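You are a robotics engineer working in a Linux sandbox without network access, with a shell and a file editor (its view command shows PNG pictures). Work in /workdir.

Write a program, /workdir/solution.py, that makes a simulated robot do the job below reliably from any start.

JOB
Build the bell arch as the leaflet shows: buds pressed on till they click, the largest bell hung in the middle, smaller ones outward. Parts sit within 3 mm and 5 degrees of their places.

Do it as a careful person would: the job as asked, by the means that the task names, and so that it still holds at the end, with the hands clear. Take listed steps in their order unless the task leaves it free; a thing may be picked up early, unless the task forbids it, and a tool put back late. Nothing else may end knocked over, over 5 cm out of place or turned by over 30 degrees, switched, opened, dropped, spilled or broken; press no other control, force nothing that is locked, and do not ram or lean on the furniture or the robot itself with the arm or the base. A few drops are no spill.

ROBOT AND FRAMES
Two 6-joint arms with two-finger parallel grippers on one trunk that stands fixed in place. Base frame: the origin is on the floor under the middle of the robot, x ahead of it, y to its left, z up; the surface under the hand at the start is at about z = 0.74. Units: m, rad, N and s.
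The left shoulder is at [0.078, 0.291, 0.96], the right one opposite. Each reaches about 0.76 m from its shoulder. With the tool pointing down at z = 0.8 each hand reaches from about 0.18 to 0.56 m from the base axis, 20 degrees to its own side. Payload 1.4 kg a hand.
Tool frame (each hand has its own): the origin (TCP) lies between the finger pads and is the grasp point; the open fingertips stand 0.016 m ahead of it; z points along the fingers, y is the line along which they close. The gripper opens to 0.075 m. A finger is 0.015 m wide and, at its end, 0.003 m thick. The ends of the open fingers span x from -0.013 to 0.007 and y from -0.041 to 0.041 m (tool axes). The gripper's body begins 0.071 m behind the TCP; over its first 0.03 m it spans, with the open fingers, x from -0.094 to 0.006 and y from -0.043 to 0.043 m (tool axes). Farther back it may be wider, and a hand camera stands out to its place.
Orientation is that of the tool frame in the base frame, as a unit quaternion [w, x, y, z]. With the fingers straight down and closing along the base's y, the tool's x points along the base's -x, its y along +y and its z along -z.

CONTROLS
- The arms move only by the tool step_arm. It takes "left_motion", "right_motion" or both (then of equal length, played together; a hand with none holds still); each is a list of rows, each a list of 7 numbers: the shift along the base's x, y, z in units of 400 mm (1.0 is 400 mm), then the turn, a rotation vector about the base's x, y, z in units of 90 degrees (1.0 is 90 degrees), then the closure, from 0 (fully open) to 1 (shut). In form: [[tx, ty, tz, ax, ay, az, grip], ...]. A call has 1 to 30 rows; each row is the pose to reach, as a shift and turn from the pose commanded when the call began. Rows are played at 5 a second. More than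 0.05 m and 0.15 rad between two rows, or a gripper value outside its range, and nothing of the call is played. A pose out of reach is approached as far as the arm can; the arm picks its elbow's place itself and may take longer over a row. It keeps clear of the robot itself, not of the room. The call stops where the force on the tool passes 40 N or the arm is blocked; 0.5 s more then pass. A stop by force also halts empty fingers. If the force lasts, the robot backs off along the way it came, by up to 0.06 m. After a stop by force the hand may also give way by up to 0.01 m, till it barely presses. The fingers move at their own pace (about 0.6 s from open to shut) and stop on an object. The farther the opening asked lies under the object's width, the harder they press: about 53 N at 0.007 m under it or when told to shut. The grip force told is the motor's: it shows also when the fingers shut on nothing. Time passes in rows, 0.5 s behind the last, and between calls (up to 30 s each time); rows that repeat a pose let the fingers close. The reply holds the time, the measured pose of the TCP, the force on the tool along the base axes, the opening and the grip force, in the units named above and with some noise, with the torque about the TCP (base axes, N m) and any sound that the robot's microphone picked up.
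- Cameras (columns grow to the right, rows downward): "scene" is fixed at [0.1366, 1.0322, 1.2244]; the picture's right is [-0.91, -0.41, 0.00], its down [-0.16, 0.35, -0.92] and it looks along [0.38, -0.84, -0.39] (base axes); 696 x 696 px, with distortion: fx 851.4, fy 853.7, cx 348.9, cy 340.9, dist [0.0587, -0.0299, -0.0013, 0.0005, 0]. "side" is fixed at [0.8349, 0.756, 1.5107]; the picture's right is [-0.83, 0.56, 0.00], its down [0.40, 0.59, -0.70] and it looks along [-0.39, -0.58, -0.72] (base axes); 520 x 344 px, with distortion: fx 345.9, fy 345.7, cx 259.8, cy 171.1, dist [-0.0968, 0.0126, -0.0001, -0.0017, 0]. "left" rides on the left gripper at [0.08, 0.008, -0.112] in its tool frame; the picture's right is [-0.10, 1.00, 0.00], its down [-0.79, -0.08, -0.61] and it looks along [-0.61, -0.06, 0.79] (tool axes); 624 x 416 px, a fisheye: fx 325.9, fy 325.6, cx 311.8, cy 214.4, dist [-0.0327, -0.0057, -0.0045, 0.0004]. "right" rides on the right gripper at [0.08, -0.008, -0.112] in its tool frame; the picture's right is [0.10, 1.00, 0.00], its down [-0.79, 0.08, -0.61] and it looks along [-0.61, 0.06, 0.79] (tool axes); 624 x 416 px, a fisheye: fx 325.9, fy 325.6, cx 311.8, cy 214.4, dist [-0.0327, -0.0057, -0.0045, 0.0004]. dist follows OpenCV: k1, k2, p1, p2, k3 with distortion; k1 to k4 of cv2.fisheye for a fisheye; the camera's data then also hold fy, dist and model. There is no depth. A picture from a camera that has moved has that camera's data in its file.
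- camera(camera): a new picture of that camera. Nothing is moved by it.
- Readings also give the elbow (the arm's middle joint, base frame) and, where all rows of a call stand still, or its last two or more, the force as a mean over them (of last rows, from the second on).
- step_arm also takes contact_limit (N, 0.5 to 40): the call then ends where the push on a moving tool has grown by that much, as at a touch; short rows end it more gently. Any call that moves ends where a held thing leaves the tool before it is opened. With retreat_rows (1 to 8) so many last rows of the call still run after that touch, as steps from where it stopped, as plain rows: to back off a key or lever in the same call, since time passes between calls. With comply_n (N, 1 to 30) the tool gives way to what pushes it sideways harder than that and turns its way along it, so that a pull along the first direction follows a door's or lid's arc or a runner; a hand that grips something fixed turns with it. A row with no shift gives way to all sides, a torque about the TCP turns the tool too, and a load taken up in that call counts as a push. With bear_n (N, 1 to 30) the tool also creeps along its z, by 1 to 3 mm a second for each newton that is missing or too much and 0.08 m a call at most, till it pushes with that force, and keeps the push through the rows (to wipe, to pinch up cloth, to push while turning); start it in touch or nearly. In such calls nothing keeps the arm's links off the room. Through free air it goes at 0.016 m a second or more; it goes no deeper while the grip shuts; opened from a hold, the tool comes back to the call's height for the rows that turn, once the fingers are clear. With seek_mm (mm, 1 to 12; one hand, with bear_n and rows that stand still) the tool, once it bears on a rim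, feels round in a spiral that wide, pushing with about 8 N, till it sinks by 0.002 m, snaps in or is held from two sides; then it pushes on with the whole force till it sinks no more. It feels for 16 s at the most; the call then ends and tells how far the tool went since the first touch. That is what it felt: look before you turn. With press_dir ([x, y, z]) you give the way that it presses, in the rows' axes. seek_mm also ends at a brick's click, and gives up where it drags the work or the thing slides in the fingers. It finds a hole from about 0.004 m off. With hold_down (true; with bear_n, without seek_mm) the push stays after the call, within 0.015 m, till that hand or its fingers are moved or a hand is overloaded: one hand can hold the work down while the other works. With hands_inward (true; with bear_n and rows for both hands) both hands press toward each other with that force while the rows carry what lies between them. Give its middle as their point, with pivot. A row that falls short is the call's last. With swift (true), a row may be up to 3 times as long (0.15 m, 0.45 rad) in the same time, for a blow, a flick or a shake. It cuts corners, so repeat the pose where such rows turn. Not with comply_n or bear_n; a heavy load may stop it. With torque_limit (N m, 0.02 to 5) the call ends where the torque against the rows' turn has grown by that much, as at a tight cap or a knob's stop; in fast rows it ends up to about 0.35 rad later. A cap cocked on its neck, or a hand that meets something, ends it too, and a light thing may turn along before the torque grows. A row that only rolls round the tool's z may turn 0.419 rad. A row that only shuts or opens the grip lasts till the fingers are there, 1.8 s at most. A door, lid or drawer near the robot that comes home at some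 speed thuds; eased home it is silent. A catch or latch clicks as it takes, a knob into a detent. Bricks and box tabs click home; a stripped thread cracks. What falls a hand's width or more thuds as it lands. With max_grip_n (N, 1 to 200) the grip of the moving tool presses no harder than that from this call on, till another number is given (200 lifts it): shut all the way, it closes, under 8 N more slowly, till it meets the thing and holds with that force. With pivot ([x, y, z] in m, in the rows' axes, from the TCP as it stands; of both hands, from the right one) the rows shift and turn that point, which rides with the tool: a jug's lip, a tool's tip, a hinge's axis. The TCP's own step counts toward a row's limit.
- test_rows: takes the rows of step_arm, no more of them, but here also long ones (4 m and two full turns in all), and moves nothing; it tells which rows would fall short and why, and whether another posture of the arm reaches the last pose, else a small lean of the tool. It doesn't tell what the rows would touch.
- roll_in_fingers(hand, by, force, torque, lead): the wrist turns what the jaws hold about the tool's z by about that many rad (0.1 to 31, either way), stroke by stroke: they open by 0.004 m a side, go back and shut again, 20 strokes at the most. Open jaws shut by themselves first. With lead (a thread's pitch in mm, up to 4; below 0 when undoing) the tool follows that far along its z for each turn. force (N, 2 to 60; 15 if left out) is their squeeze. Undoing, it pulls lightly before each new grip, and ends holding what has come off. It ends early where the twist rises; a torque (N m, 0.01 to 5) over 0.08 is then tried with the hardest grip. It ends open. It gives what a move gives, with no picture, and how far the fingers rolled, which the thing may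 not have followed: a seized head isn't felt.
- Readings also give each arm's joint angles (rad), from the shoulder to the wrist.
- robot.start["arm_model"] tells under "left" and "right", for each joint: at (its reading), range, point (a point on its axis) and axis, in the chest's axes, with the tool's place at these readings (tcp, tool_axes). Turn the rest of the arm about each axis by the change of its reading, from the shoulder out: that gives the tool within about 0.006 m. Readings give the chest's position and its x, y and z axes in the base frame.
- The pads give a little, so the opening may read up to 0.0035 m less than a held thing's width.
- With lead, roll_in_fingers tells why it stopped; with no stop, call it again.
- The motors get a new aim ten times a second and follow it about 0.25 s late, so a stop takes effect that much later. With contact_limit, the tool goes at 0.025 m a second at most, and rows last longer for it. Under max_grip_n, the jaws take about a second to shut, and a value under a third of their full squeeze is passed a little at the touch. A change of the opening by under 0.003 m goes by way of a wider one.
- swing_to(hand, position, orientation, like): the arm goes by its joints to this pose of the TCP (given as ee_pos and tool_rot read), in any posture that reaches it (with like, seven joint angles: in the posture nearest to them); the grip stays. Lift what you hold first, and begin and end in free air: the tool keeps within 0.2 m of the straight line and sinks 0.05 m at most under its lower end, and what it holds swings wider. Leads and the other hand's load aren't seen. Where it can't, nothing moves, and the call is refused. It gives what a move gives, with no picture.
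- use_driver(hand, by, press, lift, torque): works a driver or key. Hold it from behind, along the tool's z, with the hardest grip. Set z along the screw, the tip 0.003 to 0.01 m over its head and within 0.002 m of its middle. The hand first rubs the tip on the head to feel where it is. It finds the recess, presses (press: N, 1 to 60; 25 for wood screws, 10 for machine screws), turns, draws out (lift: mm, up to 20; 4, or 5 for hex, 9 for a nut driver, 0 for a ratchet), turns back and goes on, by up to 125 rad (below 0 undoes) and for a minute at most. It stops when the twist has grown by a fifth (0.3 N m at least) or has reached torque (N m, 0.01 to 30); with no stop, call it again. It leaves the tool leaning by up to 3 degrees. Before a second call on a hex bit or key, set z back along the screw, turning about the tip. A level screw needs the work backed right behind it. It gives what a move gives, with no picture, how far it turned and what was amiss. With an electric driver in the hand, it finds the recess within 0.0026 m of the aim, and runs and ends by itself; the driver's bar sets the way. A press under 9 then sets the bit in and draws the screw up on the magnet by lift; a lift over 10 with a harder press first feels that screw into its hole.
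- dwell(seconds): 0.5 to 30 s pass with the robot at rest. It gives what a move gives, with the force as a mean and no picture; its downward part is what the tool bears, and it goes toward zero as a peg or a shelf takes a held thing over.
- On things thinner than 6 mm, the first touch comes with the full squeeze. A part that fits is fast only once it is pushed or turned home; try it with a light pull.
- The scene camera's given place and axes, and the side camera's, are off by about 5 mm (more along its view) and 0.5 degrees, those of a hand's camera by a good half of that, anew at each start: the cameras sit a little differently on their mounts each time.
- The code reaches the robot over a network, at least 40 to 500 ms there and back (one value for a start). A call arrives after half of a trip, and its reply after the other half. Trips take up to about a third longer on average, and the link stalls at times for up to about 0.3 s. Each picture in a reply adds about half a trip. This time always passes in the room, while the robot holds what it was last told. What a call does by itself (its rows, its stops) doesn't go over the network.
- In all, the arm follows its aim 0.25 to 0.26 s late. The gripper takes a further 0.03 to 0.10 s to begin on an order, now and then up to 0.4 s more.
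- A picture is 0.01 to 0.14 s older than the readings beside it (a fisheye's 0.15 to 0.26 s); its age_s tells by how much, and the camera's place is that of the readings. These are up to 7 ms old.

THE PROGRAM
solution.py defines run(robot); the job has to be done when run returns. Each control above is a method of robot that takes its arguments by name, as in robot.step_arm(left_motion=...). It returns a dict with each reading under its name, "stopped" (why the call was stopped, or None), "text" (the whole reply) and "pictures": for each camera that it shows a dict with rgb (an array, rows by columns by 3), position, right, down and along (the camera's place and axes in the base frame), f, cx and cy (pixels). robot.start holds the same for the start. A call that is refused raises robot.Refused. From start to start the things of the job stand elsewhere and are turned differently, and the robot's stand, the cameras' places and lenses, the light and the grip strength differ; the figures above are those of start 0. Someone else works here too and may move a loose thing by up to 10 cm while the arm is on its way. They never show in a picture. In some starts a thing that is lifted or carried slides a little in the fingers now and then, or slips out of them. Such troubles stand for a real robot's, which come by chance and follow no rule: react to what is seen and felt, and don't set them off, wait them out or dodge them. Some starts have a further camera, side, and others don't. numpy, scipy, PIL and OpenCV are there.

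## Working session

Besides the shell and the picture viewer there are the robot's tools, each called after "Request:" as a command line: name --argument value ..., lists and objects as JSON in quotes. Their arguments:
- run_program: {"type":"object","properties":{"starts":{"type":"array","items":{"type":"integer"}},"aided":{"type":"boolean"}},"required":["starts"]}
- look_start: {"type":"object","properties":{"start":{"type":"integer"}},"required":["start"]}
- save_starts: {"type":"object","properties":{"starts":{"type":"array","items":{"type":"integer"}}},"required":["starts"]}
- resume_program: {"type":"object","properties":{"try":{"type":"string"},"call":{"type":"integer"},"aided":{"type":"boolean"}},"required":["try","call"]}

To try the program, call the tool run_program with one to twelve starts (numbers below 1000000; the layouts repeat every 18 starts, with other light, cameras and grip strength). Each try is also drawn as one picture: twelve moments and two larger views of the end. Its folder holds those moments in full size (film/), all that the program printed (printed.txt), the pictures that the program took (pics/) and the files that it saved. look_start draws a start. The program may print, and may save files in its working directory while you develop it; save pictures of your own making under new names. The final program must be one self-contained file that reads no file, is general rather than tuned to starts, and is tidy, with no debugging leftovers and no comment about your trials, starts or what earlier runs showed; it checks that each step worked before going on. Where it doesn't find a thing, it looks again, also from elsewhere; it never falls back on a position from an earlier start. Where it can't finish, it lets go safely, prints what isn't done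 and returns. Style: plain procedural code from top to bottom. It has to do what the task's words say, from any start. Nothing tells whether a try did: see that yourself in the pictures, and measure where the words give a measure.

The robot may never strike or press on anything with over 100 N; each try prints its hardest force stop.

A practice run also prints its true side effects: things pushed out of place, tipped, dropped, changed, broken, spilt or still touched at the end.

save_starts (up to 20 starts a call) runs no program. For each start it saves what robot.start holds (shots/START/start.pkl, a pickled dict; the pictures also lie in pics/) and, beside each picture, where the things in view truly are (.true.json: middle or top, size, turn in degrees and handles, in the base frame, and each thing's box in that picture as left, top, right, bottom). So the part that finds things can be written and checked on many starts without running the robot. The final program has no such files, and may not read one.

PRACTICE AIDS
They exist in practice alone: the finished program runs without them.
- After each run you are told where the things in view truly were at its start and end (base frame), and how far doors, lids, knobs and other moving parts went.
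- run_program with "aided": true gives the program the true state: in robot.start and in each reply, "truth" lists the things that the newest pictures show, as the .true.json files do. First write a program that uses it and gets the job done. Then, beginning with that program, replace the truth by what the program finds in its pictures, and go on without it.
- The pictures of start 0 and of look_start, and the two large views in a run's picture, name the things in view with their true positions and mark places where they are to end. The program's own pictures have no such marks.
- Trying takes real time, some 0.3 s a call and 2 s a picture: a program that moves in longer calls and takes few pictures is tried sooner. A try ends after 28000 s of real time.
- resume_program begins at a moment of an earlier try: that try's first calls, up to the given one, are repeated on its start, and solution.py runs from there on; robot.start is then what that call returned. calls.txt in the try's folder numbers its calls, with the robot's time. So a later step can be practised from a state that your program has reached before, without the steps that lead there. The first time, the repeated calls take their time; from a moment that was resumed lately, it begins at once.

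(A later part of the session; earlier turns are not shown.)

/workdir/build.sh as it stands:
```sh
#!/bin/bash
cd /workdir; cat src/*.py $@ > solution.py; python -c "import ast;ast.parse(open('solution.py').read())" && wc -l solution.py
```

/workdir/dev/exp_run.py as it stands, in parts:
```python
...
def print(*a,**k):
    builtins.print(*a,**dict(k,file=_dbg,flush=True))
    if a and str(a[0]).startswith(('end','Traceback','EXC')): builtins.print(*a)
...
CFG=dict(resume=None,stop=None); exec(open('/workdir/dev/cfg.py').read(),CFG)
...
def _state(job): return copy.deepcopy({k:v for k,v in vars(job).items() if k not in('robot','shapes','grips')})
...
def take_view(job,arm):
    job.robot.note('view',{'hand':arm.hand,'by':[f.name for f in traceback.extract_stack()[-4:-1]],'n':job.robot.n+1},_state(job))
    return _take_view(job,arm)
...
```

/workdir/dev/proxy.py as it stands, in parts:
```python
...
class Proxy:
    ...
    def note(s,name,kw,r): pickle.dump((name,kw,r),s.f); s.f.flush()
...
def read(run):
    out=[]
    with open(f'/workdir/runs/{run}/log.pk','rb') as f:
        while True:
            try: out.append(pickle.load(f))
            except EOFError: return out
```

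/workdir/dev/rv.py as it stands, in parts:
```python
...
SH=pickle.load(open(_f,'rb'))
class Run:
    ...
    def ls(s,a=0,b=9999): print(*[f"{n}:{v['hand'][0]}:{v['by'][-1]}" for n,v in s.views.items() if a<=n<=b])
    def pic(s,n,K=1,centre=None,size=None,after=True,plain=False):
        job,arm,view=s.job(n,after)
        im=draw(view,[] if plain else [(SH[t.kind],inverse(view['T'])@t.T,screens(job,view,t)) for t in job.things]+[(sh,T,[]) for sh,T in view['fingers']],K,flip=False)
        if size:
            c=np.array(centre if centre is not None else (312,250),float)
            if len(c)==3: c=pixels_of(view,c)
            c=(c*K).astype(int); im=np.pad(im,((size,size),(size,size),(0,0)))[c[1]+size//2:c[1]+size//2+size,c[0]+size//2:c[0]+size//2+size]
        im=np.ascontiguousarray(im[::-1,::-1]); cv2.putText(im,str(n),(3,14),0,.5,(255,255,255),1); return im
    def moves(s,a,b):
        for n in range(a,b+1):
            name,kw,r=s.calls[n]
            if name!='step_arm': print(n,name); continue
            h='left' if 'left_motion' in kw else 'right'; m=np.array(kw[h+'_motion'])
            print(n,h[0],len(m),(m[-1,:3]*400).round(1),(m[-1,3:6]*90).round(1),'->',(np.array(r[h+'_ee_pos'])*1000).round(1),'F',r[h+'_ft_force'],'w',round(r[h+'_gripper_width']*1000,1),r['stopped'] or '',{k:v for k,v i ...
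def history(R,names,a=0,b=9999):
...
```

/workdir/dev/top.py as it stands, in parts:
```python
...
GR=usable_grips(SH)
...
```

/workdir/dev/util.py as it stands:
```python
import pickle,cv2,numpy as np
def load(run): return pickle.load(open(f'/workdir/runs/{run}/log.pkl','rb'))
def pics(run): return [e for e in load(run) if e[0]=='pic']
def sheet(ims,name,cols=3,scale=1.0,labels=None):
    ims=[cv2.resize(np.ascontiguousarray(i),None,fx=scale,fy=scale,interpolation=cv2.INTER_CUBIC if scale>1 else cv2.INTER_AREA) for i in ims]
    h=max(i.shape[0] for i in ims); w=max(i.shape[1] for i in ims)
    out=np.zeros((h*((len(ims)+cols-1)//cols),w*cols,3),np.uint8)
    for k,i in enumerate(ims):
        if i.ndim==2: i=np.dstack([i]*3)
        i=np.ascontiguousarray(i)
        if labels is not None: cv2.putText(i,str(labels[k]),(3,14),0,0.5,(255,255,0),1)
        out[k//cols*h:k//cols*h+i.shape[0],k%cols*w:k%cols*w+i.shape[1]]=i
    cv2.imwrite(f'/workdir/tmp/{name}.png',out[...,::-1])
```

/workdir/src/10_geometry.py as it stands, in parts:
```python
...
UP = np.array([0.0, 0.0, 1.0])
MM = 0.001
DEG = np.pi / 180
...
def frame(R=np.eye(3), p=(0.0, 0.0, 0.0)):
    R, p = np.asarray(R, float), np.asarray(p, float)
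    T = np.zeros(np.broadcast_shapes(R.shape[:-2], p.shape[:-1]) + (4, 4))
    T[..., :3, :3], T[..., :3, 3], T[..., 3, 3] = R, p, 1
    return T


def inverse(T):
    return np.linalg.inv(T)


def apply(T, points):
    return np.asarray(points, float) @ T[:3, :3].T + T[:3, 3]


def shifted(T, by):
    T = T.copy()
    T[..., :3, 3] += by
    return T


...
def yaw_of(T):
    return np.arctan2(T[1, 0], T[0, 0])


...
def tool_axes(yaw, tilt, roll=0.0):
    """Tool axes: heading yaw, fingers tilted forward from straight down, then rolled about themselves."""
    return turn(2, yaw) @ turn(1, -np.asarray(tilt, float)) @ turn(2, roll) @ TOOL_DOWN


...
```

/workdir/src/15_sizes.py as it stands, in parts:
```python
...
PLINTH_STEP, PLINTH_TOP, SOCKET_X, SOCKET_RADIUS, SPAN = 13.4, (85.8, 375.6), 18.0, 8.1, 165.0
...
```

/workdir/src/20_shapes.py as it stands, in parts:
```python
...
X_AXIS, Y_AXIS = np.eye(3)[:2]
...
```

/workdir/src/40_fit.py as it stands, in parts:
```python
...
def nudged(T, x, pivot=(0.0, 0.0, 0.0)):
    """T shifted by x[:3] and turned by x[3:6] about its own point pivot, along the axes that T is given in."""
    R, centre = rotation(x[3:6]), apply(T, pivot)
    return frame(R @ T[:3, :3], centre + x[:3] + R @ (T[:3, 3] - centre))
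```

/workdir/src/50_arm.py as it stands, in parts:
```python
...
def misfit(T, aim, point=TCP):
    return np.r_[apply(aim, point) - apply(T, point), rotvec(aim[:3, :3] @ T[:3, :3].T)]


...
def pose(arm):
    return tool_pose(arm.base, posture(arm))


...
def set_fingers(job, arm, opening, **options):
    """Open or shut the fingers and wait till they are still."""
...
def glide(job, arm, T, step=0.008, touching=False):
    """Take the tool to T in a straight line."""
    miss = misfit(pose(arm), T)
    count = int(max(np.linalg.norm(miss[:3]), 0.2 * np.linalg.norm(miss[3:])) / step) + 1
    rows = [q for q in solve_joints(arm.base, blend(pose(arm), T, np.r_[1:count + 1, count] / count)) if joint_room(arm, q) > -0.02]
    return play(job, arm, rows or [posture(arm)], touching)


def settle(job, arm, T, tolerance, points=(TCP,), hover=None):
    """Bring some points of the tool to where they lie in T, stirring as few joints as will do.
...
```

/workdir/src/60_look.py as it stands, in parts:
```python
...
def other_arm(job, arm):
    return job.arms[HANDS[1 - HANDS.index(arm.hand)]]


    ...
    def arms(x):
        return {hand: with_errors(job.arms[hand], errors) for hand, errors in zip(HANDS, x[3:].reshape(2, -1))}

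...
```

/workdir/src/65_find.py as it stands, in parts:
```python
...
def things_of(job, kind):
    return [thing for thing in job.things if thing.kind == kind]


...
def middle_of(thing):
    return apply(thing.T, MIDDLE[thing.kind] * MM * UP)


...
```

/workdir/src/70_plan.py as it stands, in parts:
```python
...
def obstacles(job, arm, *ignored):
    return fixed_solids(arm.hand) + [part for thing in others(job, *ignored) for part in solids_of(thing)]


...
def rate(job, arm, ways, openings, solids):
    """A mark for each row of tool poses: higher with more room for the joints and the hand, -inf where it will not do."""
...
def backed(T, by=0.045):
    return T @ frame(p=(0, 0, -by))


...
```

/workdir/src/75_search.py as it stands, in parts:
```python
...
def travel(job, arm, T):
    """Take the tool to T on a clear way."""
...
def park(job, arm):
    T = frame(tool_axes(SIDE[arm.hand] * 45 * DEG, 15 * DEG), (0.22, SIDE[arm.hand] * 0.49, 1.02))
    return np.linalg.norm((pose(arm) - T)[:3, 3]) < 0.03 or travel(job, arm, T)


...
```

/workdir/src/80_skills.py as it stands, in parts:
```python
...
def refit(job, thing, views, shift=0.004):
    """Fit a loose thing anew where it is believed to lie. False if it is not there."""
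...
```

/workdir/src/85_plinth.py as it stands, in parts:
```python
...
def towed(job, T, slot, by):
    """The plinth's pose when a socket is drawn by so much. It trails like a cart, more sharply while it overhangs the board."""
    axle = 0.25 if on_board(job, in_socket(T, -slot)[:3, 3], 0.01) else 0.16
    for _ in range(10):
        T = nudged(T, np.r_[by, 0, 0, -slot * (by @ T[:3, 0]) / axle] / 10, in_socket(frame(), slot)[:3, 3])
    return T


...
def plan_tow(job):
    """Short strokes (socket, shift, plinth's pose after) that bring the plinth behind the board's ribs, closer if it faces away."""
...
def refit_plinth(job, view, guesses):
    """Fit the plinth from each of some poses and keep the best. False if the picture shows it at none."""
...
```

```bash
cd /workdir/dev && python - <<'E'
from rv import *
R=Run('010_start13'); R.ls(286,349); history(R,['large'],240,360)
R.moves(316,336)
ns=[n for n in R.views if 303<=n<=338]
ims=[]
for n in ns:
    job,arm,view=R.job(n,True); b=things_of(job,'large')[0]
    ims.append(R.pic(n,2,middle_of(b)+0.015*UP,440))
sheet(ims,4)
E
```

```text
287:l:do_move 289:l:set_down 294:l:set_down 297:r:take 300:r:look_at 303:l:look_at 305:l:take 308:l:take 317:l:do_move 320:l:line_up 323:l:line_up 337:l:put_in 339:l:look_at 342:r:look_at 344:r:look_at 346:r:look_at 349:l:look_at
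245 ass bell [636, 315, 759] 78.0 94 | 265 ass bell [620, 315, 782] 73.0 95 | 268 ass bell [349, 187, 792] -18.0 106 | 274 ass bell [352, 187, 773] -8.0 102 | 287 ass bell [339, 187, 805] -3.0 101 | 289 ass bell [390, 75, 805] 118.0 24 | 294 ass bell [392, 75, 789] 121.0 0 | 297 ass bell [352, 106, 789] 121.0 0 | 317 ass bell [351, 107, 822] 121.0 1 | 320 ass bell [459, 46, 913] 92.0 21 | 323 ass bell [456, 49, 913] 90.0 20 | 337 ass bell [594, 55, 761] 93.0 91 | 
316 l 6 [13.2 -4.2 53.7] [-2.  -2.4 -0.1] -> [349.7 102.1 845.2] F [-0.3, 0.9, -4.1] w 21.6   
317 camera
318 l 11 [ 97.  -64.4  98.5] [  6.5 -22.  -27.2] -> [444.8  42.3 933.7] F [-0.8, 1.1, -2.4] w 21.6   
319 l 3 [ 1.2  1.5 -2.7] [ 0.4 -0.3  0.6] -> [448.2  41.3 936.7] F [0.3, -0.7, -1.2] w 21.6   
320 camera
321 l 3 [-5.   6.9 -3.8] [ 1.2  3.8 -3.4] -> [447.5  44.5 934.2] F [0.2, -1.6, -3.7] w 21.6   
322 l 3 [ 1.2 -6.4  3.5] [ 1.1 -3.1  1.2] -> [445.3  43.4 936.8] F [1.2, 0.0, -1.8] w 21.6   
323 camera
324 l 3 [ 0.9 -2.   0.8] [-2.  -0.4  1.3] -> [446.7  42.3 938.2] F [1.9, -1.1, -1.5] w 21.6   
325 l 3 [  2.2   9.3 -13.4] [ 0.3  1.9 -2.6] -> [449.6  44.  933.2] F [2.9, -4.6, -0.2] w 21.6   
326 l 3 [-1.1 -4.4  3.8] [ 0.8 -1.9  0.7] -> [450.6  41.5 935. ] F [3.2, -3.4, 0.0] w 21.6   
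327 l 3 [ 11.    1.8 -12.2] [ 0.3  3.3 -0.7] -> [459.4  43.3 933.8] F [-5.5, 3.6, -1.5] w 21.6   
328 l 3 [ 0.  -5.5  5.4] [ 0.2 -2.7  0.7] -> [459.   41.2 935.8] F [-1.1, 3.0, -0.4] w 21.6   
329 l 3 [ 8.1  2.5 -3.7] [-1.3  1.4 -0.7] -> [462.6  45.2 931.2] F [-4.6, 3.7, -0.3] w 21.6   
330 l 3 [-0.8 -0.1 -0.9] [-0.4 -0.2 -0.2] -> [462.7  44.4 930.6] F [-2.2, 2.0, -1.4] w 21.6   
331 l 3 [3.  3.5 3. ] [ 0.6 -1.2  1.2] -> [465.   43.3 933. ] F [-2.2, 1.6, 0.9] w 21.6   
332 l 3 [ 0.2  5.2 -7.4] [1.9 1.8 0.5] -> [466.8  46.5 926.5] F [-5.2, 4.0, -2.0] w 21.6   
333 l 3 [ -1.1 -10.1   3.7] [-1.2 -2.1 -0.7] -> [466.4  44.3 928. ] F [-2.5, 1.9, -0.9] w 21.6   
334 l 3 [ 1.6 -0.5  1.7] [-0.3 -0.5  0.2] -> [467.8  44.2 929.2] F [-3.1, 2.0, -1.0] w 21.6   
335 l 2 [-0.8  0.7 -0.9] [0.2 0.3 0. ] -> [469.4  44.1 931.1] F [-1.8, 3.3, 0.8] w 33.6   {'max_grip_n': 200}
336 l 5 [-46.7   8.1  26.5] [-0.1  1.   0.6] -> [434.4  42.  959.7] F [4.5, -4.0, -0.2] w 33.6   
```

View /workdir/tmp/a.png

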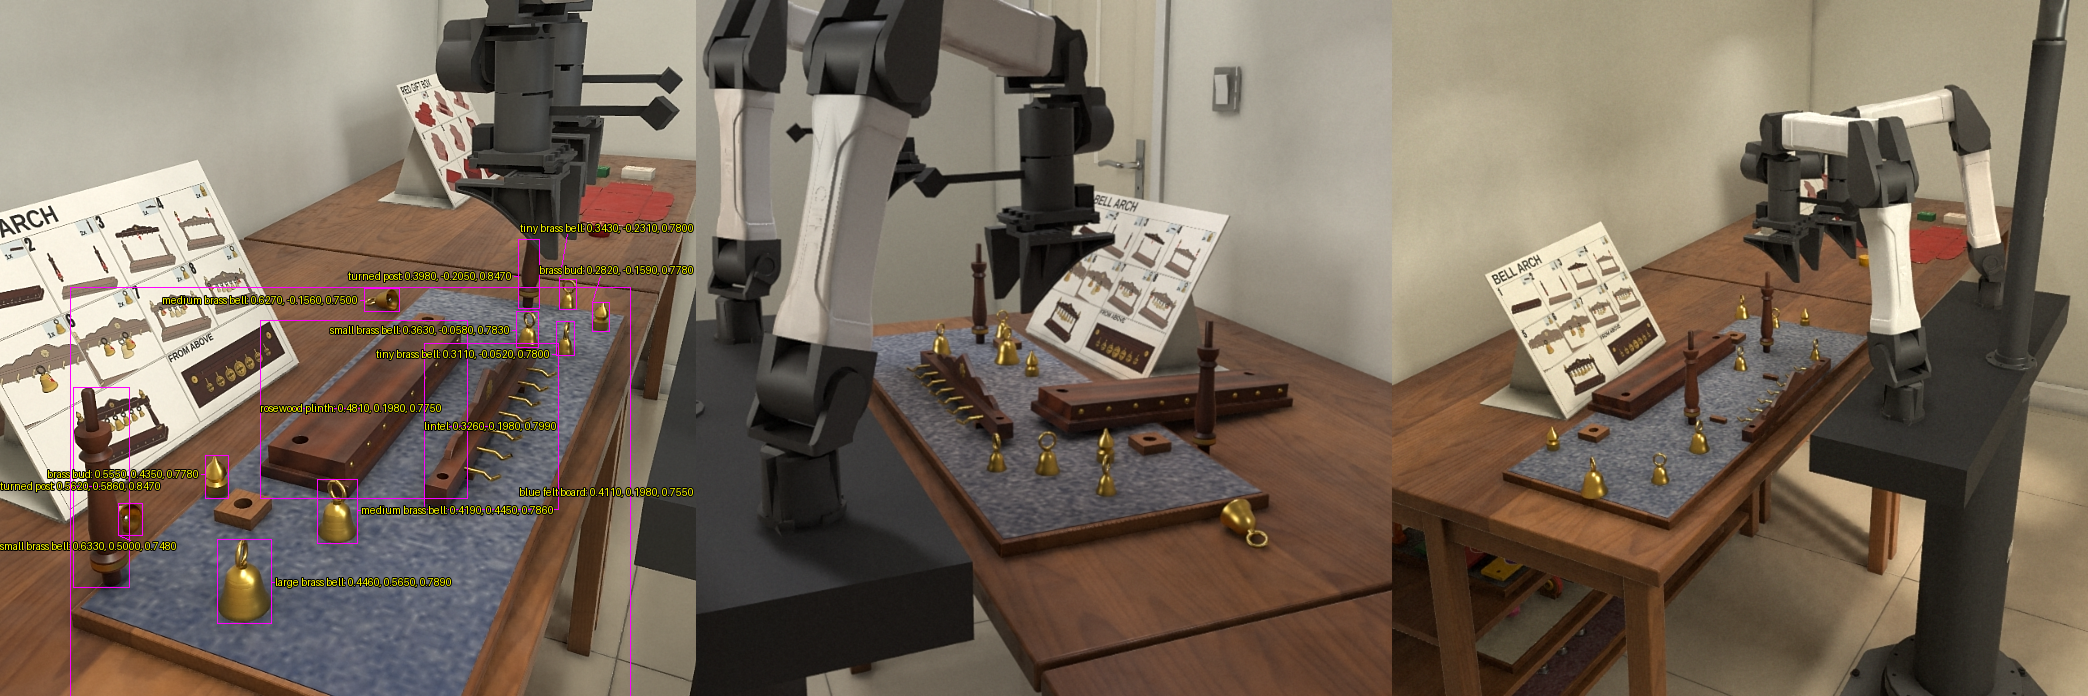

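```bash
cd /workdir/dev && cat lib.py proxy.py; grep -n "def sheet" -A8 util.py
```

```text
import glob,os,sys,time,pickle
os.environ.setdefault('OMP_NUM_THREADS','1')
sys.path.insert(0,'/workdir/dev')
for _f in sorted(glob.glob('/workdir/src/*.py')): exec(compile(open(_f).read(),_f,'exec'))
from util import sheet
from proxy import read
np.set_printoptions(precision=2,suppress=True,linewidth=170)
COL=[(0,255,0),(0,255,255),(255,255,0),(255,0,255),(255,128,0),(120,120,255),(255,0,0)]
def draw(view,items,K=2,crop=None,flip=True):
    im=cv2.resize((255*(view['rgb'].clip(0,255)/255.)**0.75).astype(np.uint8),None,fx=K,fy=K,interpolation=cv2.INTER_CUBIC); allp=[]
    for shape,T,screens in items:
        P,N,st,px=visible_outline(view,shape,T,screens); allp.append(px)
        for u,s in zip(px,st): cv2.circle(im,tuple(int(v) for v in (u+0.5)*K),0 if K<3 else 1,COL[s],-1)
    if crop:
        p=allp[0]; c=((p.min(0)+p.max(0))/2*K).astype(int) if len(p) else np.array([300,200])*K
        im=np.pad(im,((crop,crop),(crop,crop),(0,0)))[c[1]+crop//2:c[1]+crop//2+crop,c[0]+crop//2:c[0]+crop//2+crop]
    return im[::-1,::-1] if flip and view['lens']['model']=='fisheye' else im
def kind_of(name): return [k for k in ('large','medium','small','tiny','bud','post','lintel','plinth','board','leaflet') if k in name][0]
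import pickle,time,traceback
class Proxy:
    def __init__(s,robot):
        s._r=robot; s.start=robot.start; s.Refused=robot.Refused; s.n=0; s.f=open('log.pk','wb'); s.note('start',{},robot.start); s.t0=time.time(); s.clock=0; s.npic=0
    def note(s,name,kw,r): pickle.dump((name,kw,r),s.f); s.f.flush()
    def __getattr__(s,name):
        def call(**kw):
            s.n+=1
            try: r=getattr(s._r,name)(**kw)
            except s.Refused as e: s.n-=1; print('REFUSED',s.n,str(e)[:200]); raise
            s.note(name,kw,{k:v for k,v in r.items() if k!='text'}); s.clock=r.get('clock',s.clock); s.npic+=name=='camera'
            return r
        return call
def read(run):
    out=[]
    with open(f'/workdir/runs/{run}/log.pk','rb') as f:
        while True:
            try: out.append(pickle.load(f))
            except EOFError: return out
4:def sheet(ims,name,cols=3,scale=1.0,labels=None):
5-    ims=[cv2.resize(np.ascontiguousarray(i),None,fx=scale,fy=scale,interpolation=cv2.INTER_CUBIC if scale>1 else cv2.INTER_AREA) for i in ims]
6-    h=max(i.shape[0] for i in ims); w=max(i.shape[1] for i in ims)
7-    out=np.zeros((h*((len(ims)+cols-1)//cols),w*cols,3),np.uint8)
8-    for k,i in enumerate(ims):
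9-        if i.ndim==2: i=np.dstack([i]*3)
10-        i=np.ascontiguousarray(i)
11-        if labels is not None: cv2.putText(i,str(labels[k]),(3,14),0,0.5,(255,255,0),1)
12-        out[k//cols*h:k//cols*h+i.shape[0],k%cols*w:k%cols*w+i.shape[1]]=i
```

```bash
cd /workdir/dev && tail -3 util.py; python - <<'E'
from rv import *
R=Run('010_start13')
ims=[]
for n in (297,303,308,317,320,323,337):
    job,arm,view=R.job(n,True); b=things_of(job,'large')
    ims.append(R.pic(n,3,middle_of(b[0])+0.02*UP if n>300 else (312,220),480))
ims.append(R.pic(323,3,middle_of(things_of(R.job(323,True)[0],'large')[0])+0.02*UP,480,plain=True))
sheet(ims,'a',4)
E
```

```text
        if labels is not None: cv2.putText(i,str(labels[k]),(3,14),0,0.5,(255,255,0),1)
        out[k//cols*h:k//cols*h+i.shape[0],k%cols*w:k%cols*w+i.shape[1]]=i
    cv2.imwrite(f'/workdir/tmp/{name}.png',out[...,::-1])
```

View /workdir/tmp/a.png

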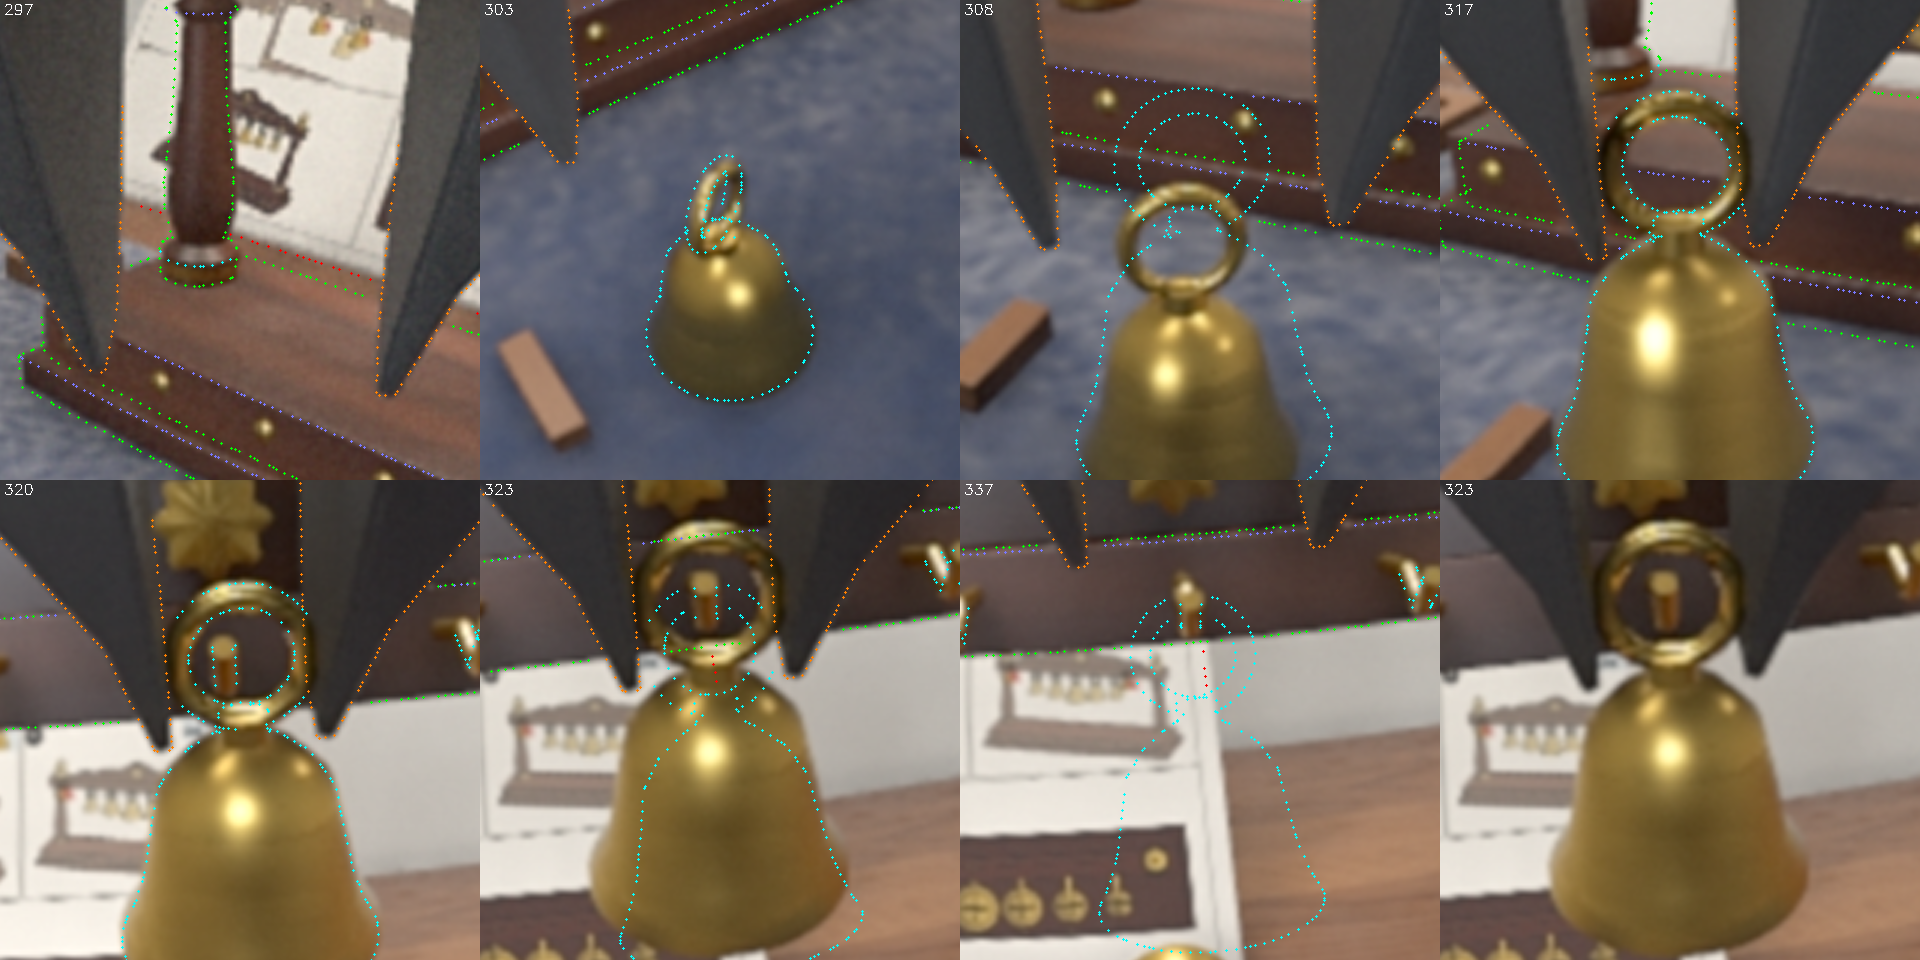

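```bash
cd /workdir
for s in 14 7; do echo == $s; cat runs/010_start$s/dbg.txt | cut -c1-150 | head -42; ls runs/010_start$s | grep state | tr '\n' ' '; done; cat dev/top.py | head -40
```

```text
== 14
found [('lea', 0), ('pli', 58), ('lin', 56), ('pos', 62), ('pos', 62), ('bud', 57), ('tin', 55), ('sma', 53), ('tin', 62), ('lar', 53), ('med', 58), (
#28 t46 r112 post rest left pin 20 p0.0 m0.5 from [444. 311. 839.]
  take [-0.9 -1.1  0.5] 8.6 0.59
#48 t95 r161 small rest left ring 30 p0.0 m0.5 from [482.  45. 770.]
  take [ 0.5 -0.9 -1.5] 21.2 0.67
#69 t132 tow -1 [-54.5   7.1   0. ] from [591. 157. 757.] 178 1.0
  hitch [ 0.  -0.3 -8.4] [-1.7  0.9  5.5]
  drawn [-28.1   7.1   0. ] -15.016458654154906 [ 5.  -0.2  1. ]
#79 t154 tow -1 [-54.6   6.5   0. ] from [585. 160. 758.] 179 1.0
  hitch [-2.5 -0.  -9.7] [-8.   0.1  3.4]
  drawn [-29.9   5.6   0. ] -14.85869223769576 [ 6.8 -1.3  1. ]
#89 t172 tow 1 [-54.6   6.8   0. ] from [581. 160. 758.] -180 1.0
  hitch [-2.7  1.1 -9.3] [-8.3  6.7  2.5]
  drawn [-45.7   4.5   0. ] -6.137357331642224 [ 5.  -2.3  0.1]
#99 t190 tow 1 [-54.4   7.9   0. ] from [577. 158. 759.] 180 1.9
  hitch [ -5.1   3.2 -11.7] [-5.2  4.4  1.8]
  drawn [-49.2   8.1   0. ] -0.8019271439294595 [ 2.4 -1.5 -0.9]
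#110 t210 tow 1 [-54.3   8.5   0. ] from [575. 157. 759.] 179 1.7
  hitch [ 0.6 -0.4 -5.9] [-9.4  6.9  0.9]
  drawn [-31.5   3.6   0. ] -14.792882691124 [ 6.5 -3.4  1. ]
#120 t227 tow -1 [-54.3   8.6   0. ] from [570. 157. 759.] 178 1.5
  hitch [-0.7  0.1 -9. ] [-0.1  1.5  6.3]
  drawn [-23.6   7.7   0. ] -14.857779069807343 [ 6.5 -0.2  1.2]
#129 t244 tow 1 [-54.3   8.8   0. ] from [564. 159. 759.] 180 1.4
#129 t244 tow 1 [-54.3   8.8   0. ] from [564. 159. 759.] 180 1.4
#129 t244 tow 1 [-54.3   8.8   0. ] from [564. 159. 759.] 180 1.4
#129 t244 tow 1 [-54.3   8.8   0. ] from [564. 159. 759.] 180 1.4
#129 t244 tow 1 [-54.3   8.8   0. ] from [564. 159. 759.] 180 1.4
#129 t244 tow 1 [-54.3   8.8   0. ] from [564. 159. 759.] 180 1.4
#129 t244 tow 1 [-54.3   8.8   0. ] from [564. 159. 759.] 180 1.4
#129 t244 tow 1 [-54.3   8.8   0. ] from [564. 159. 759.] 180 1.4
#129 t244 tow 1 [-54.3   8.8   0. ] from [564. 159. 759.] 180 1.4
#129 t244 tow 1 [-54.3   8.8   0. ] from [564. 159. 759.] 180 1.4
#129 t244 tow 1 [-54.3   8.8   0. ] from [564. 159. 759.] 180 1.4
#129 t244 tow 1 [-54.3   8.8   0. ] from [564. 159. 759.] 180 1.4
#129 t244 tow 1 [-54.3   8.8   0. ] from [564. 159. 759.] 180 1.4
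#129 t244 tow 1 [-54.3   8.8   0. ] from [564. 159. 759.] 180 1.4
#129 t244 tow 1 [-54.3   8.8   0. ] from [564. 159. 759.] 180 1.4
#129 t244 tow 1 [-54.3   8.8   0. ] from [564. 159. 759.] 180 1.4
#129 t244 tow 1 [-54.3   8.8   0. ] from [564. 159. 759.] 180 1.4
#129 t244 tow 1 [-54.3   8.8   0. ] from [564. 159. 759.] 180 1.4
#129 t244 tow 1 [-54.3   8.8   0. ] from [564. 159. 759.] 180 1.4
state110.pkl state120.pkl state129.pkl state28.pkl state48.pkl state69.pkl state79.pkl state89.pkl state99.pkl == 7
found [('lea', 0), ('pli', 61), ('lin', 69), ('pos', 64), ('pos', 55), ('sma', 56), ('bud', 65), ('bud', 61), ('med', 61), ('lar', 66), ('tin', 57), (
#28 t46 r120 post rest right pin 40 p0.0 m0.6 from [588. -62. 821.]
  take [ 0.1  1.  -0.9] 8.8 0.64
#49 t98 r176 bud rest left base 30 p-7.2 m0.4 from [491. 297. 772.]
  take [ 0.9  1.1 -0.6] 20.3 0.78
#68 t130 r219 large rest left ring 30 p0.0 m0.4 from [481. 384. 773.]
  take [ 1.1  2.5 -0.1] 21.5 0.77
  failed 0.0 []
  LOSE #85-89 large [480. 381. 811.] [478. 382. 775.]
#89 t164 r255 large rest left ring 30 p0.0 m0.4 from [478. 382. 775.]
  take [-0.4  0.1  0.5] 21.5 0.76
#109 t196 tow 1 [ 0.7 55.   0. ] from [613.  82. 755.] 98 4.4
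  hitch [ 1.6  0.4 -7.9] [-2.2  0.8  5.8]
  drawn [ 2.4 25.   0. ] -7.187571857903641 [ 3.1 -7.6  1.6]
  LOSE #117-121 plinth [614.  83. 778.] [574. 125. 778.]
#121 t220 tow 1 [ 8.9 54.3  0. ] from [573. 125. 758.] 101 4.6
  hitch [  1.4   0.2 -11.3] [-2.6  1.   9.5]
  drawn [ 5.4 17.7  0. ] -12.112610669485434 [-7.3 -5.  13.7]
#131 t239 tow 1 [ 8.4 54.4  0. ] from [577. 125. 761.] 98 5.0
  hitch [ 2.4  0.3 -5.4] [-0.1  1.1  8.5]
  drawn [ 5.2 31.6  0. ] -5.463654126911188 [ 2.  -5.6  2.1]
  LOSE #140-145 plinth [579. 125. 778.] [581. 136. 778.]
#145 t269 tow 1 [ 9.1 54.2  0. ] from [579. 136. 759.] 88 5.2
  hitch [ 2.  -0.5 -7.4] [-0.6  1.1 11.3]
  drawn [ 5.1 21.5  0. ] -5.770365227465879 [-4.6 -6.4 11.7]
  LOSE #154-158 plinth [580. 134. 778.] [584. 140. 777.]
#158 t298 tow 1 [ 8.2 54.4  0. ] from [582. 140. 757.] 81 5.0
  hitch [ 2.4  0.4 -6.8] [-0.9  1.3  9.7]
  drawn [ 7.6 26.   0. ] -5.175672654573971 [-5.6 -4.5 10. ]
  LOSE #166-179 plinth [580. 139. 778.] [544. 248. 778.]
#179 t337 tow 1 [ -1.7 -14.3   0. ] from [544. 249. 758.] 40 0.5
  hitch [ -3.    1.2 -10.5] [-1.2  1.   7.3]
  drawn [ 3.1 -5.8  0. ] -8.951629015694461 [-2.2  1.  14. ]
#189 t359 tow 1 [ -2.  -14.6   0. ] from [543. 248. 758.] 39 1.1
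  hitch [-0.7  0.1 -5.5] [-1.2  0.3  5.2]
  drawn [ 1.4 -4.5  0. ] -4.187724498016188 [ 1.   3.2 11.2]
#198 t374 tow 1 [  2.2 -12.8   0. ] from [541. 248. 758.] 40 0.9
  hitch [-0.5  1.3 -4.5] [-1.   0.3  6.8]
  drawn [ 2.  -4.8  0. ] -4.352642280248009 [ 0.   2.8 13.3]
#206 t387 tow 1 [  4.5 -11.3   0. ] from [540. 247. 758.] 41 1.2
  hitch [-0.2  0.6 -5.1] [-2.5  0.4  6.5]
  drawn [ 0.7 -4.2  0. ] -4.940728117094451 [-7.8  1.4  7.6]
state109.pkl state121.pkl state131.pkl state145.pkl state158.pkl state179.pkl state189.pkl state198.pkl state206.pkl state215.pkl state224.pkl state235.pkl state244.pkl state252.pkl state262.pkl state273.pkl state28.pkl state284.pkl state292.pkl state300.pkl state309.pkl state318.pkl state328.pkl state337.pkl state346.pkl state355.pkl state364.pkl state49.pkl state68.pkl state89.pkl from rv import *
GR=usable_grips(SH)
def load_world(n):
    job=SimpleNamespace(shapes=SH,grips={k:list(v) for k,v in GR.items()},refused=[],reserved=[],early=False); job.arms,job.board,job.things=pickle.load(open(f'../tmp/world{n}.pkl','rb'))
    for t in job.things: vars(t).update({k:v for k,v in vars(new_thing(t.kind,t.T)).items() if k not in vars(t)})
    return job
def top(job,label='',extra=(),K=520):
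    im=np.full((int(.75*K),int(1.35*K),3),(190,150,110),np.uint8)
    def px(p): p=np.atleast_2d(p); return np.c_[(.85-p[:,1])*K,(.87-p[:,0])*K].astype(np.int32)
    def poly(T,x,y,c,fill=True):
        P=px(apply(T,[(a*x,b*y,0) for a,b in((1,1),(1,-1),(-1,-1),(-1,1))])); cv2.fillPoly(im,[P],c) if fill else cv2.polylines(im,[P],True,c)
    poly(job.board,.16,.43,(90,110,170)); poly(frame(),.162,.48,(60,60,60))
    for s in(1,-1):
        poly(job.board@frame(p=(.1,s*.26,0)),.02,.02,(160,110,60)); poly(job.board@frame(p=(-.0655,s*.1,0)),.015,.005,(160,110,60))
        for r in(.535,.655): cv2.circle(im,tuple(px(np.array([.06,s*.3,0]))[0].tolist()),int(r*K),(220,220,220))
    for t in job.things:
        c={'plinth':(90,30,20),'lintel':(130,40,30),'post':(20,20,20),'leaflet':(255,255,255),'bud':(255,120,0)}.get(t.kind,(255,230,0))
        if t.kind=='plinth':
            poly(t.T,.05,.195,c); [cv2.circle(im,tuple(px(apply(t.T,(.018,s*.165,0)))[0].tolist()),4,(0,0,0),-1) for s in(1,-1)]; continue
        for p in px(apply(t.T,SH[t.kind]['spots'][::2])): cv2.circle(im,tuple(p.tolist()),0,c)
    for T,x,y in extra: poly(T,x,y,(0,255,0),False)
    cv2.putText(im,str(label),(4,16),0,.6,(0,0,0),2); return im
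if __name__=='__main__': sheet([top(load_world(int(a)),a) for a in sys.argv[1:]],'a',2,1)
```

```bash
cd /workdir/dev && cat >> top.py <<'E'
E
python - <<'E'
import re
s=open('top.py').read()
s=s.replace("def top(job","""def load_state(run,n):
    return SimpleNamespace(shapes=SH,grips={k:list(v) for k,v in GR.items()},**pickle.load(open(f'../runs/{run}/state{n}.pkl','rb')))
def top(job""",1)
open('top.py','w').write(s)
E
python - <<'E'
from top import *
ims=[]
for run,n in (('010_start14',28),('010_start14',69),('010_start7',28),('010_start7',109)):
    job=load_state(run,n); st=plan_tow(job)
    ims.append(top(job,f'{run} {n}',[(T,.05,.195) for _,_,T in st],640))
    print([(s,(b*1000).round().tolist()) for s,b,_ in st])
sheet(ims,'a',2)
R=Run('010_start7'); history(R,['plinth'],0,200)
E
```

```text
[(-1, [-55.0, 7.0, 0.0]), (1, [-55.0, 1.0, 0.0]), (-1, [-55.0, 1.0, 0.0]), (1, [-55.0, -3.0, 0.0]), (-1, [-46.0, -2.0, 0.0]), (1, [-53.0, -4.0, 0.0]), (-1, [-17.0, 1.0, 0.0])]
[(-1, [-55.0, 7.0, 0.0]), (1, [-55.0, 1.0, 0.0]), (-1, [-55.0, 1.0, 0.0]), (1, [-55.0, -3.0, 0.0]), (-1, [-46.0, -2.0, 0.0]), (1, [-53.0, -4.0, 0.0]), (-1, [-17.0, 1.0, 0.0])]
[(1, [1.0, 55.0, 0.0]), (1, [1.0, 55.0, 0.0]), (1, [1.0, 55.0, 0.0]), (1, [1.0, 55.0, 0.0]), (1, [1.0, 55.0, 0.0]), (-1, [-55.0, -3.0, 0.0]), (-1, [-55.0, -3.0, 0.0]), (1, [-29.0, -0.0, 0.0]), (-1, [-23.0, -1.0, 0.0])]
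[(1, [1.0, 55.0, 0.0]), (1, [1.0, 55.0, 0.0]), (1, [1.0, 55.0, 0.0]), (1, [1.0, 55.0, 0.0]), (1, [1.0, 55.0, 0.0]), (-1, [-55.0, -3.0, 0.0]), (-1, [-55.0, -3.0, 0.0]), (1, [-29.0, -0.0, 0.0]), (-1, [-23.0, -1.0, 0.0])]
2 d plinth [614, 83, 772] 8.0 4 | 117 d plinth [575, 126, 775] 11.0 5 | 131 d plinth [578, 126, 775] 8.0 5 | 140 d plinth [581, 133, 775] -2.0 5 | 154 d plinth [584, 139, 775] -9.0 5 | 166 d plinth [551, 144, 785] -10.0 8 | 168 d plinth [536, 136, 871] -9.0 36 | 170 d plinth [543, 247, 775] -50.0 0 | 198 d plinth [541, 247, 775] -49.0 0 | 
```

View /workdir/tmp/a.png

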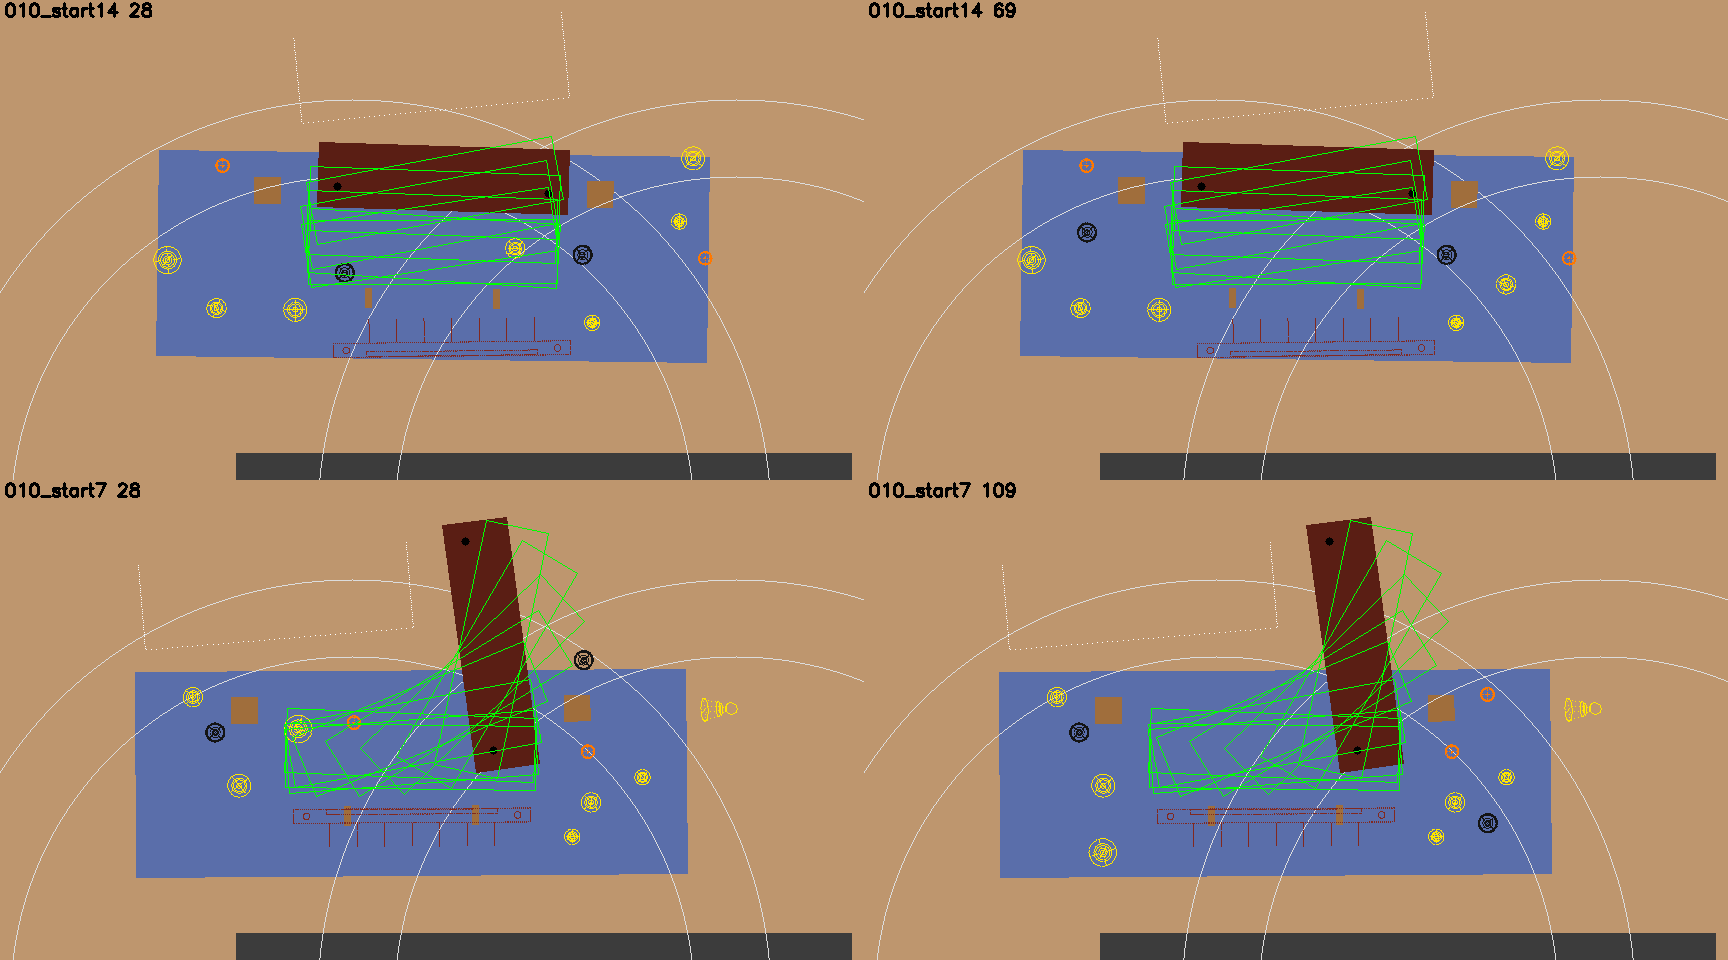

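```bash
cd /workdir && cat > dev/exp_tow.py <<'E'

def _tr(job,arm,label):
    r=job.robot.camera(camera=arm.hand); t=[t for t in r.get('truth',[]) if 'plinth' in t['name']]
    job.robot.note('view',{'hand':arm.hand,'by':['x','x',label],'n':job.robot.n+1},_state(job)); job.robot.camera(camera=arm.hand)
    print('   ',label,[(np.round(np.array(t['centre'])*1000),t['yaw'],t.get('tilt')) for t in t],'tcp',pose(arm)[:3,3]*1000,'w',round(arm.opening*1000,1),arm.force)
def try_tow(job,slot,by,mode,lift):
    plinth=things_of(job,'plinth')[0]; T=plinth.T; hole=np.array([SOCKET_X,slot*SPAN,35])*MM
    if mode=='in':
        R=np.array([tool_axes(yaw*DEG,tilt*DEG) for yaw in range(-180,180,15) for tilt in (14,22,32)]); gap=0.0
        local=frame(R,hole-0.005*UP-R@(0.001,0,0.016))
    else:
        local=[];gap=0.031
        for n,heads in ((slot*Y_AXIS,(0,180)),(X_AXIS,(90,-90))):
            for h in heads:
                for tilt in (14,22,32):
                    R=tool_axes(h*DEG,tilt*DEG); local.append(frame(R,hole-0.005*UP+n*(gap/2-0.0013)-R@(0.001,0,0.016)))
        local=np.array(local)
    T2=towed(job,T,slot,by)
    ways=np.stack([T@local,backed(T@local),T2@local,backed(T2@local)],1)
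    opts=[(m.max(),arm,local[np.argmax(m)]) for arm in job.arms.values() for m in [rate(job,arm,ways,np.full(len(local),gap),obstacles(job,arm,plinth))-np.abs(local[:,2,2]+0.93)]]
    mark,arm,L=max(opts,key=lambda o:o[0]); print('tow',mode,slot,by*1000,lift,arm.hand,round(mark,2),'tilt',np.arccos(-L[2,2])/DEG)
    if np.isinf(mark): return
    arm.asked=gap
    park(job,other_arm(job,arm)); travel(job,arm,backed(T@L,0.05)); views=[]
    for shift,back in((0.005,0.03),(0.002,0.014)):
        views.append(take_view(job,arm)); ok=refit(job,plinth,views,shift); print('  refit',ok,plinth.T[:3,3]*1000,round(yaw_of(plinth.T)/DEG,1),round(np.arccos(plinth.T[2,2])/DEG,1),round(plinth.match,2))
        glide(job,arm,backed(plinth.T@L,back),0.01); settle(job,arm,backed(plinth.T@L,back),0.001 if back<0.02 else 0.003)
    T=plinth.T; tool=T@L
    glide(job,arm,shifted(tool,-0.003*UP),0.004); print('  down',misfit(pose(arm),tool)[:3]*1000,arm.force)
    glide(job,arm,shifted(tool,-0.003*UP),0.004,touching=True); print('  down',misfit(pose(arm),tool)[:3]*1000,arm.force)
    set_fingers(job,arm,0.0 if mode!='in' else 0.03,max_grip_n=200); _tr(job,arm,'grip')
    G=inverse(T)@pose(arm)
    for k in range(2): glide(job,arm,shifted(T@G,lift*UP),0.004,touching=k>0)
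    _tr(job,arm,'lift')
    for share in (0.5,1,1,1):
        aim=shifted(towed(job,T,slot,share*by)@G,lift*UP); glide(job,arm,aim,0.006,touching=True); print('  miss',misfit(pose(arm),aim)*np.repeat([1000,1/DEG],3),arm.force,round(arm.opening*1000,1))
    _tr(job,arm,'drawn')
    glide(job,arm,shifted(pose(arm),-(lift+0.002)*UP),0.004)
    at=pose(arm); set_fingers(job,arm,0.0 if mode=='in' else arm.opening+0.006)
    glide(job,arm,backed(pose(arm),0.05)); _tr(job,arm,'left')
    drawn=(apply(at@inverse(G),hole)-apply(T,hole))*[1,1,0]; P=towed(job,T,slot,drawn); view=take_view(job,arm)
    print('  refit after',refit_plinth(job,view,[nudged(P,np.r_[0,0,0,0,0,a*DEG],hole) for a in (0,-4,4,-8,8)]),plinth.T[:3,3]*1000,round(yaw_of(plinth.T)/DEG,1),round(np.arccos(plinth.T[2,2])/DEG,1))
def build_arch(job):
    for a in CFG['tows']: try_tow(job,a[0],np.array(a[1])*MM,a[2],a[3])
E
cat > dev/cfg.py <<'E'
resume=('010_start14',69)
tows=[(-1,(-50,0,0),'pinch',0.01),(1,(-50,0,0),'in',0.01),(-1,(-50,0,0),'in',0.01),(1,(-30,0,0),'pinch',0.0)]
E
./build.sh dev/exp_run.py dev/exp_tow.py; sed -n '66,72p' runs/010_start14/calls.txt | cut -c1-100
```

```text
2269 solution.py
66 129.1 s step_arm
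67 130.2 s step_arm
68 131.9 s step_arm
69 132.0 s camera
70 139.3 s step_arm
71 140.2 s step_arm
72 140.3 s camera
```

Request:
resume_program --try "010_start14" --call 69 --aided true

```text
start 14: the program ran to its end; ended at 204 s after 59 calls; force stops 0; side effects: none; picture: runs/011_start14/film.png
truly, at the start (base frame, m): rosewood plinth middle [0.589, 0.158, 0.775], turned 88.0 degrees; turned post middle [0.443, 0.311, 0.847], turned 93.0 degrees; turned post middle [0.472, -0.059, 0.847], turned 109.0 degrees; lintel middle [0.344, 0.145, 0.79], turned 91.0 degrees; tiny brass bell middle [0.366, -0.075, 0.78], turned -91.0 degrees; small brass bell middle [0.387, 0.511, 0.783], turned 26.0 degrees; medium brass bell middle [0.619, -0.232, 0.786], turned -42.0 degrees; large brass bell middle [0.461, 0.587, 0.789], turned -38.0 degrees; medium brass bell middle [0.384, 0.39, 0.786], turned -91.0 degrees; small brass bell middle [0.481, 0.046, 0.783], turned -94.0 degrees; tiny brass bell middle [0.522, -0.21, 0.78], turned -179.0 degrees; brass bud middle [0.607, 0.501, 0.778], turned -46.0 degrees; brass bud middle [0.466, -0.25, 0.778], turned 83.0 degrees; blue felt board middle [0.468, 0.174, 0.755], turned -91.0 degrees
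truly, at the end (base frame, m): rosewood plinth middle [0.562, 0.155, 0.775], turned 98.0 degrees; turned post middle [0.506, 0.501, 0.847], turned 113.0 degrees; turned post middle [0.472, -0.059, 0.847], turned 109.0 degrees; lintel middle [0.344, 0.145, 0.79], turned 91.0 degrees; tiny brass bell middle [0.366, -0.075, 0.78], turned -91.0 degrees; small brass bell middle [0.387, 0.511, 0.783], turned 26.0 degrees; medium brass bell middle [0.619, -0.232, 0.786], turned -42.0 degrees; large brass bell middle [0.461, 0.587, 0.789], turned -38.0 degrees; medium brass bell middle [0.384, 0.39, 0.786], turned -91.0 degrees; small brass bell middle [0.425, -0.151, 0.783], turned -151.0 degrees; tiny brass bell middle [0.522, -0.21, 0.78], turned -179.0 degrees; brass bud middle [0.607, 0.501, 0.778], turned -46.0 degrees; brass bud middle [0.466, -0.25, 0.778], turned 83.0 degrees
end 128 204.0 122 left ['post', 'lintel', 'bud', 'large', 'medium', 'small', 'tiny']
```

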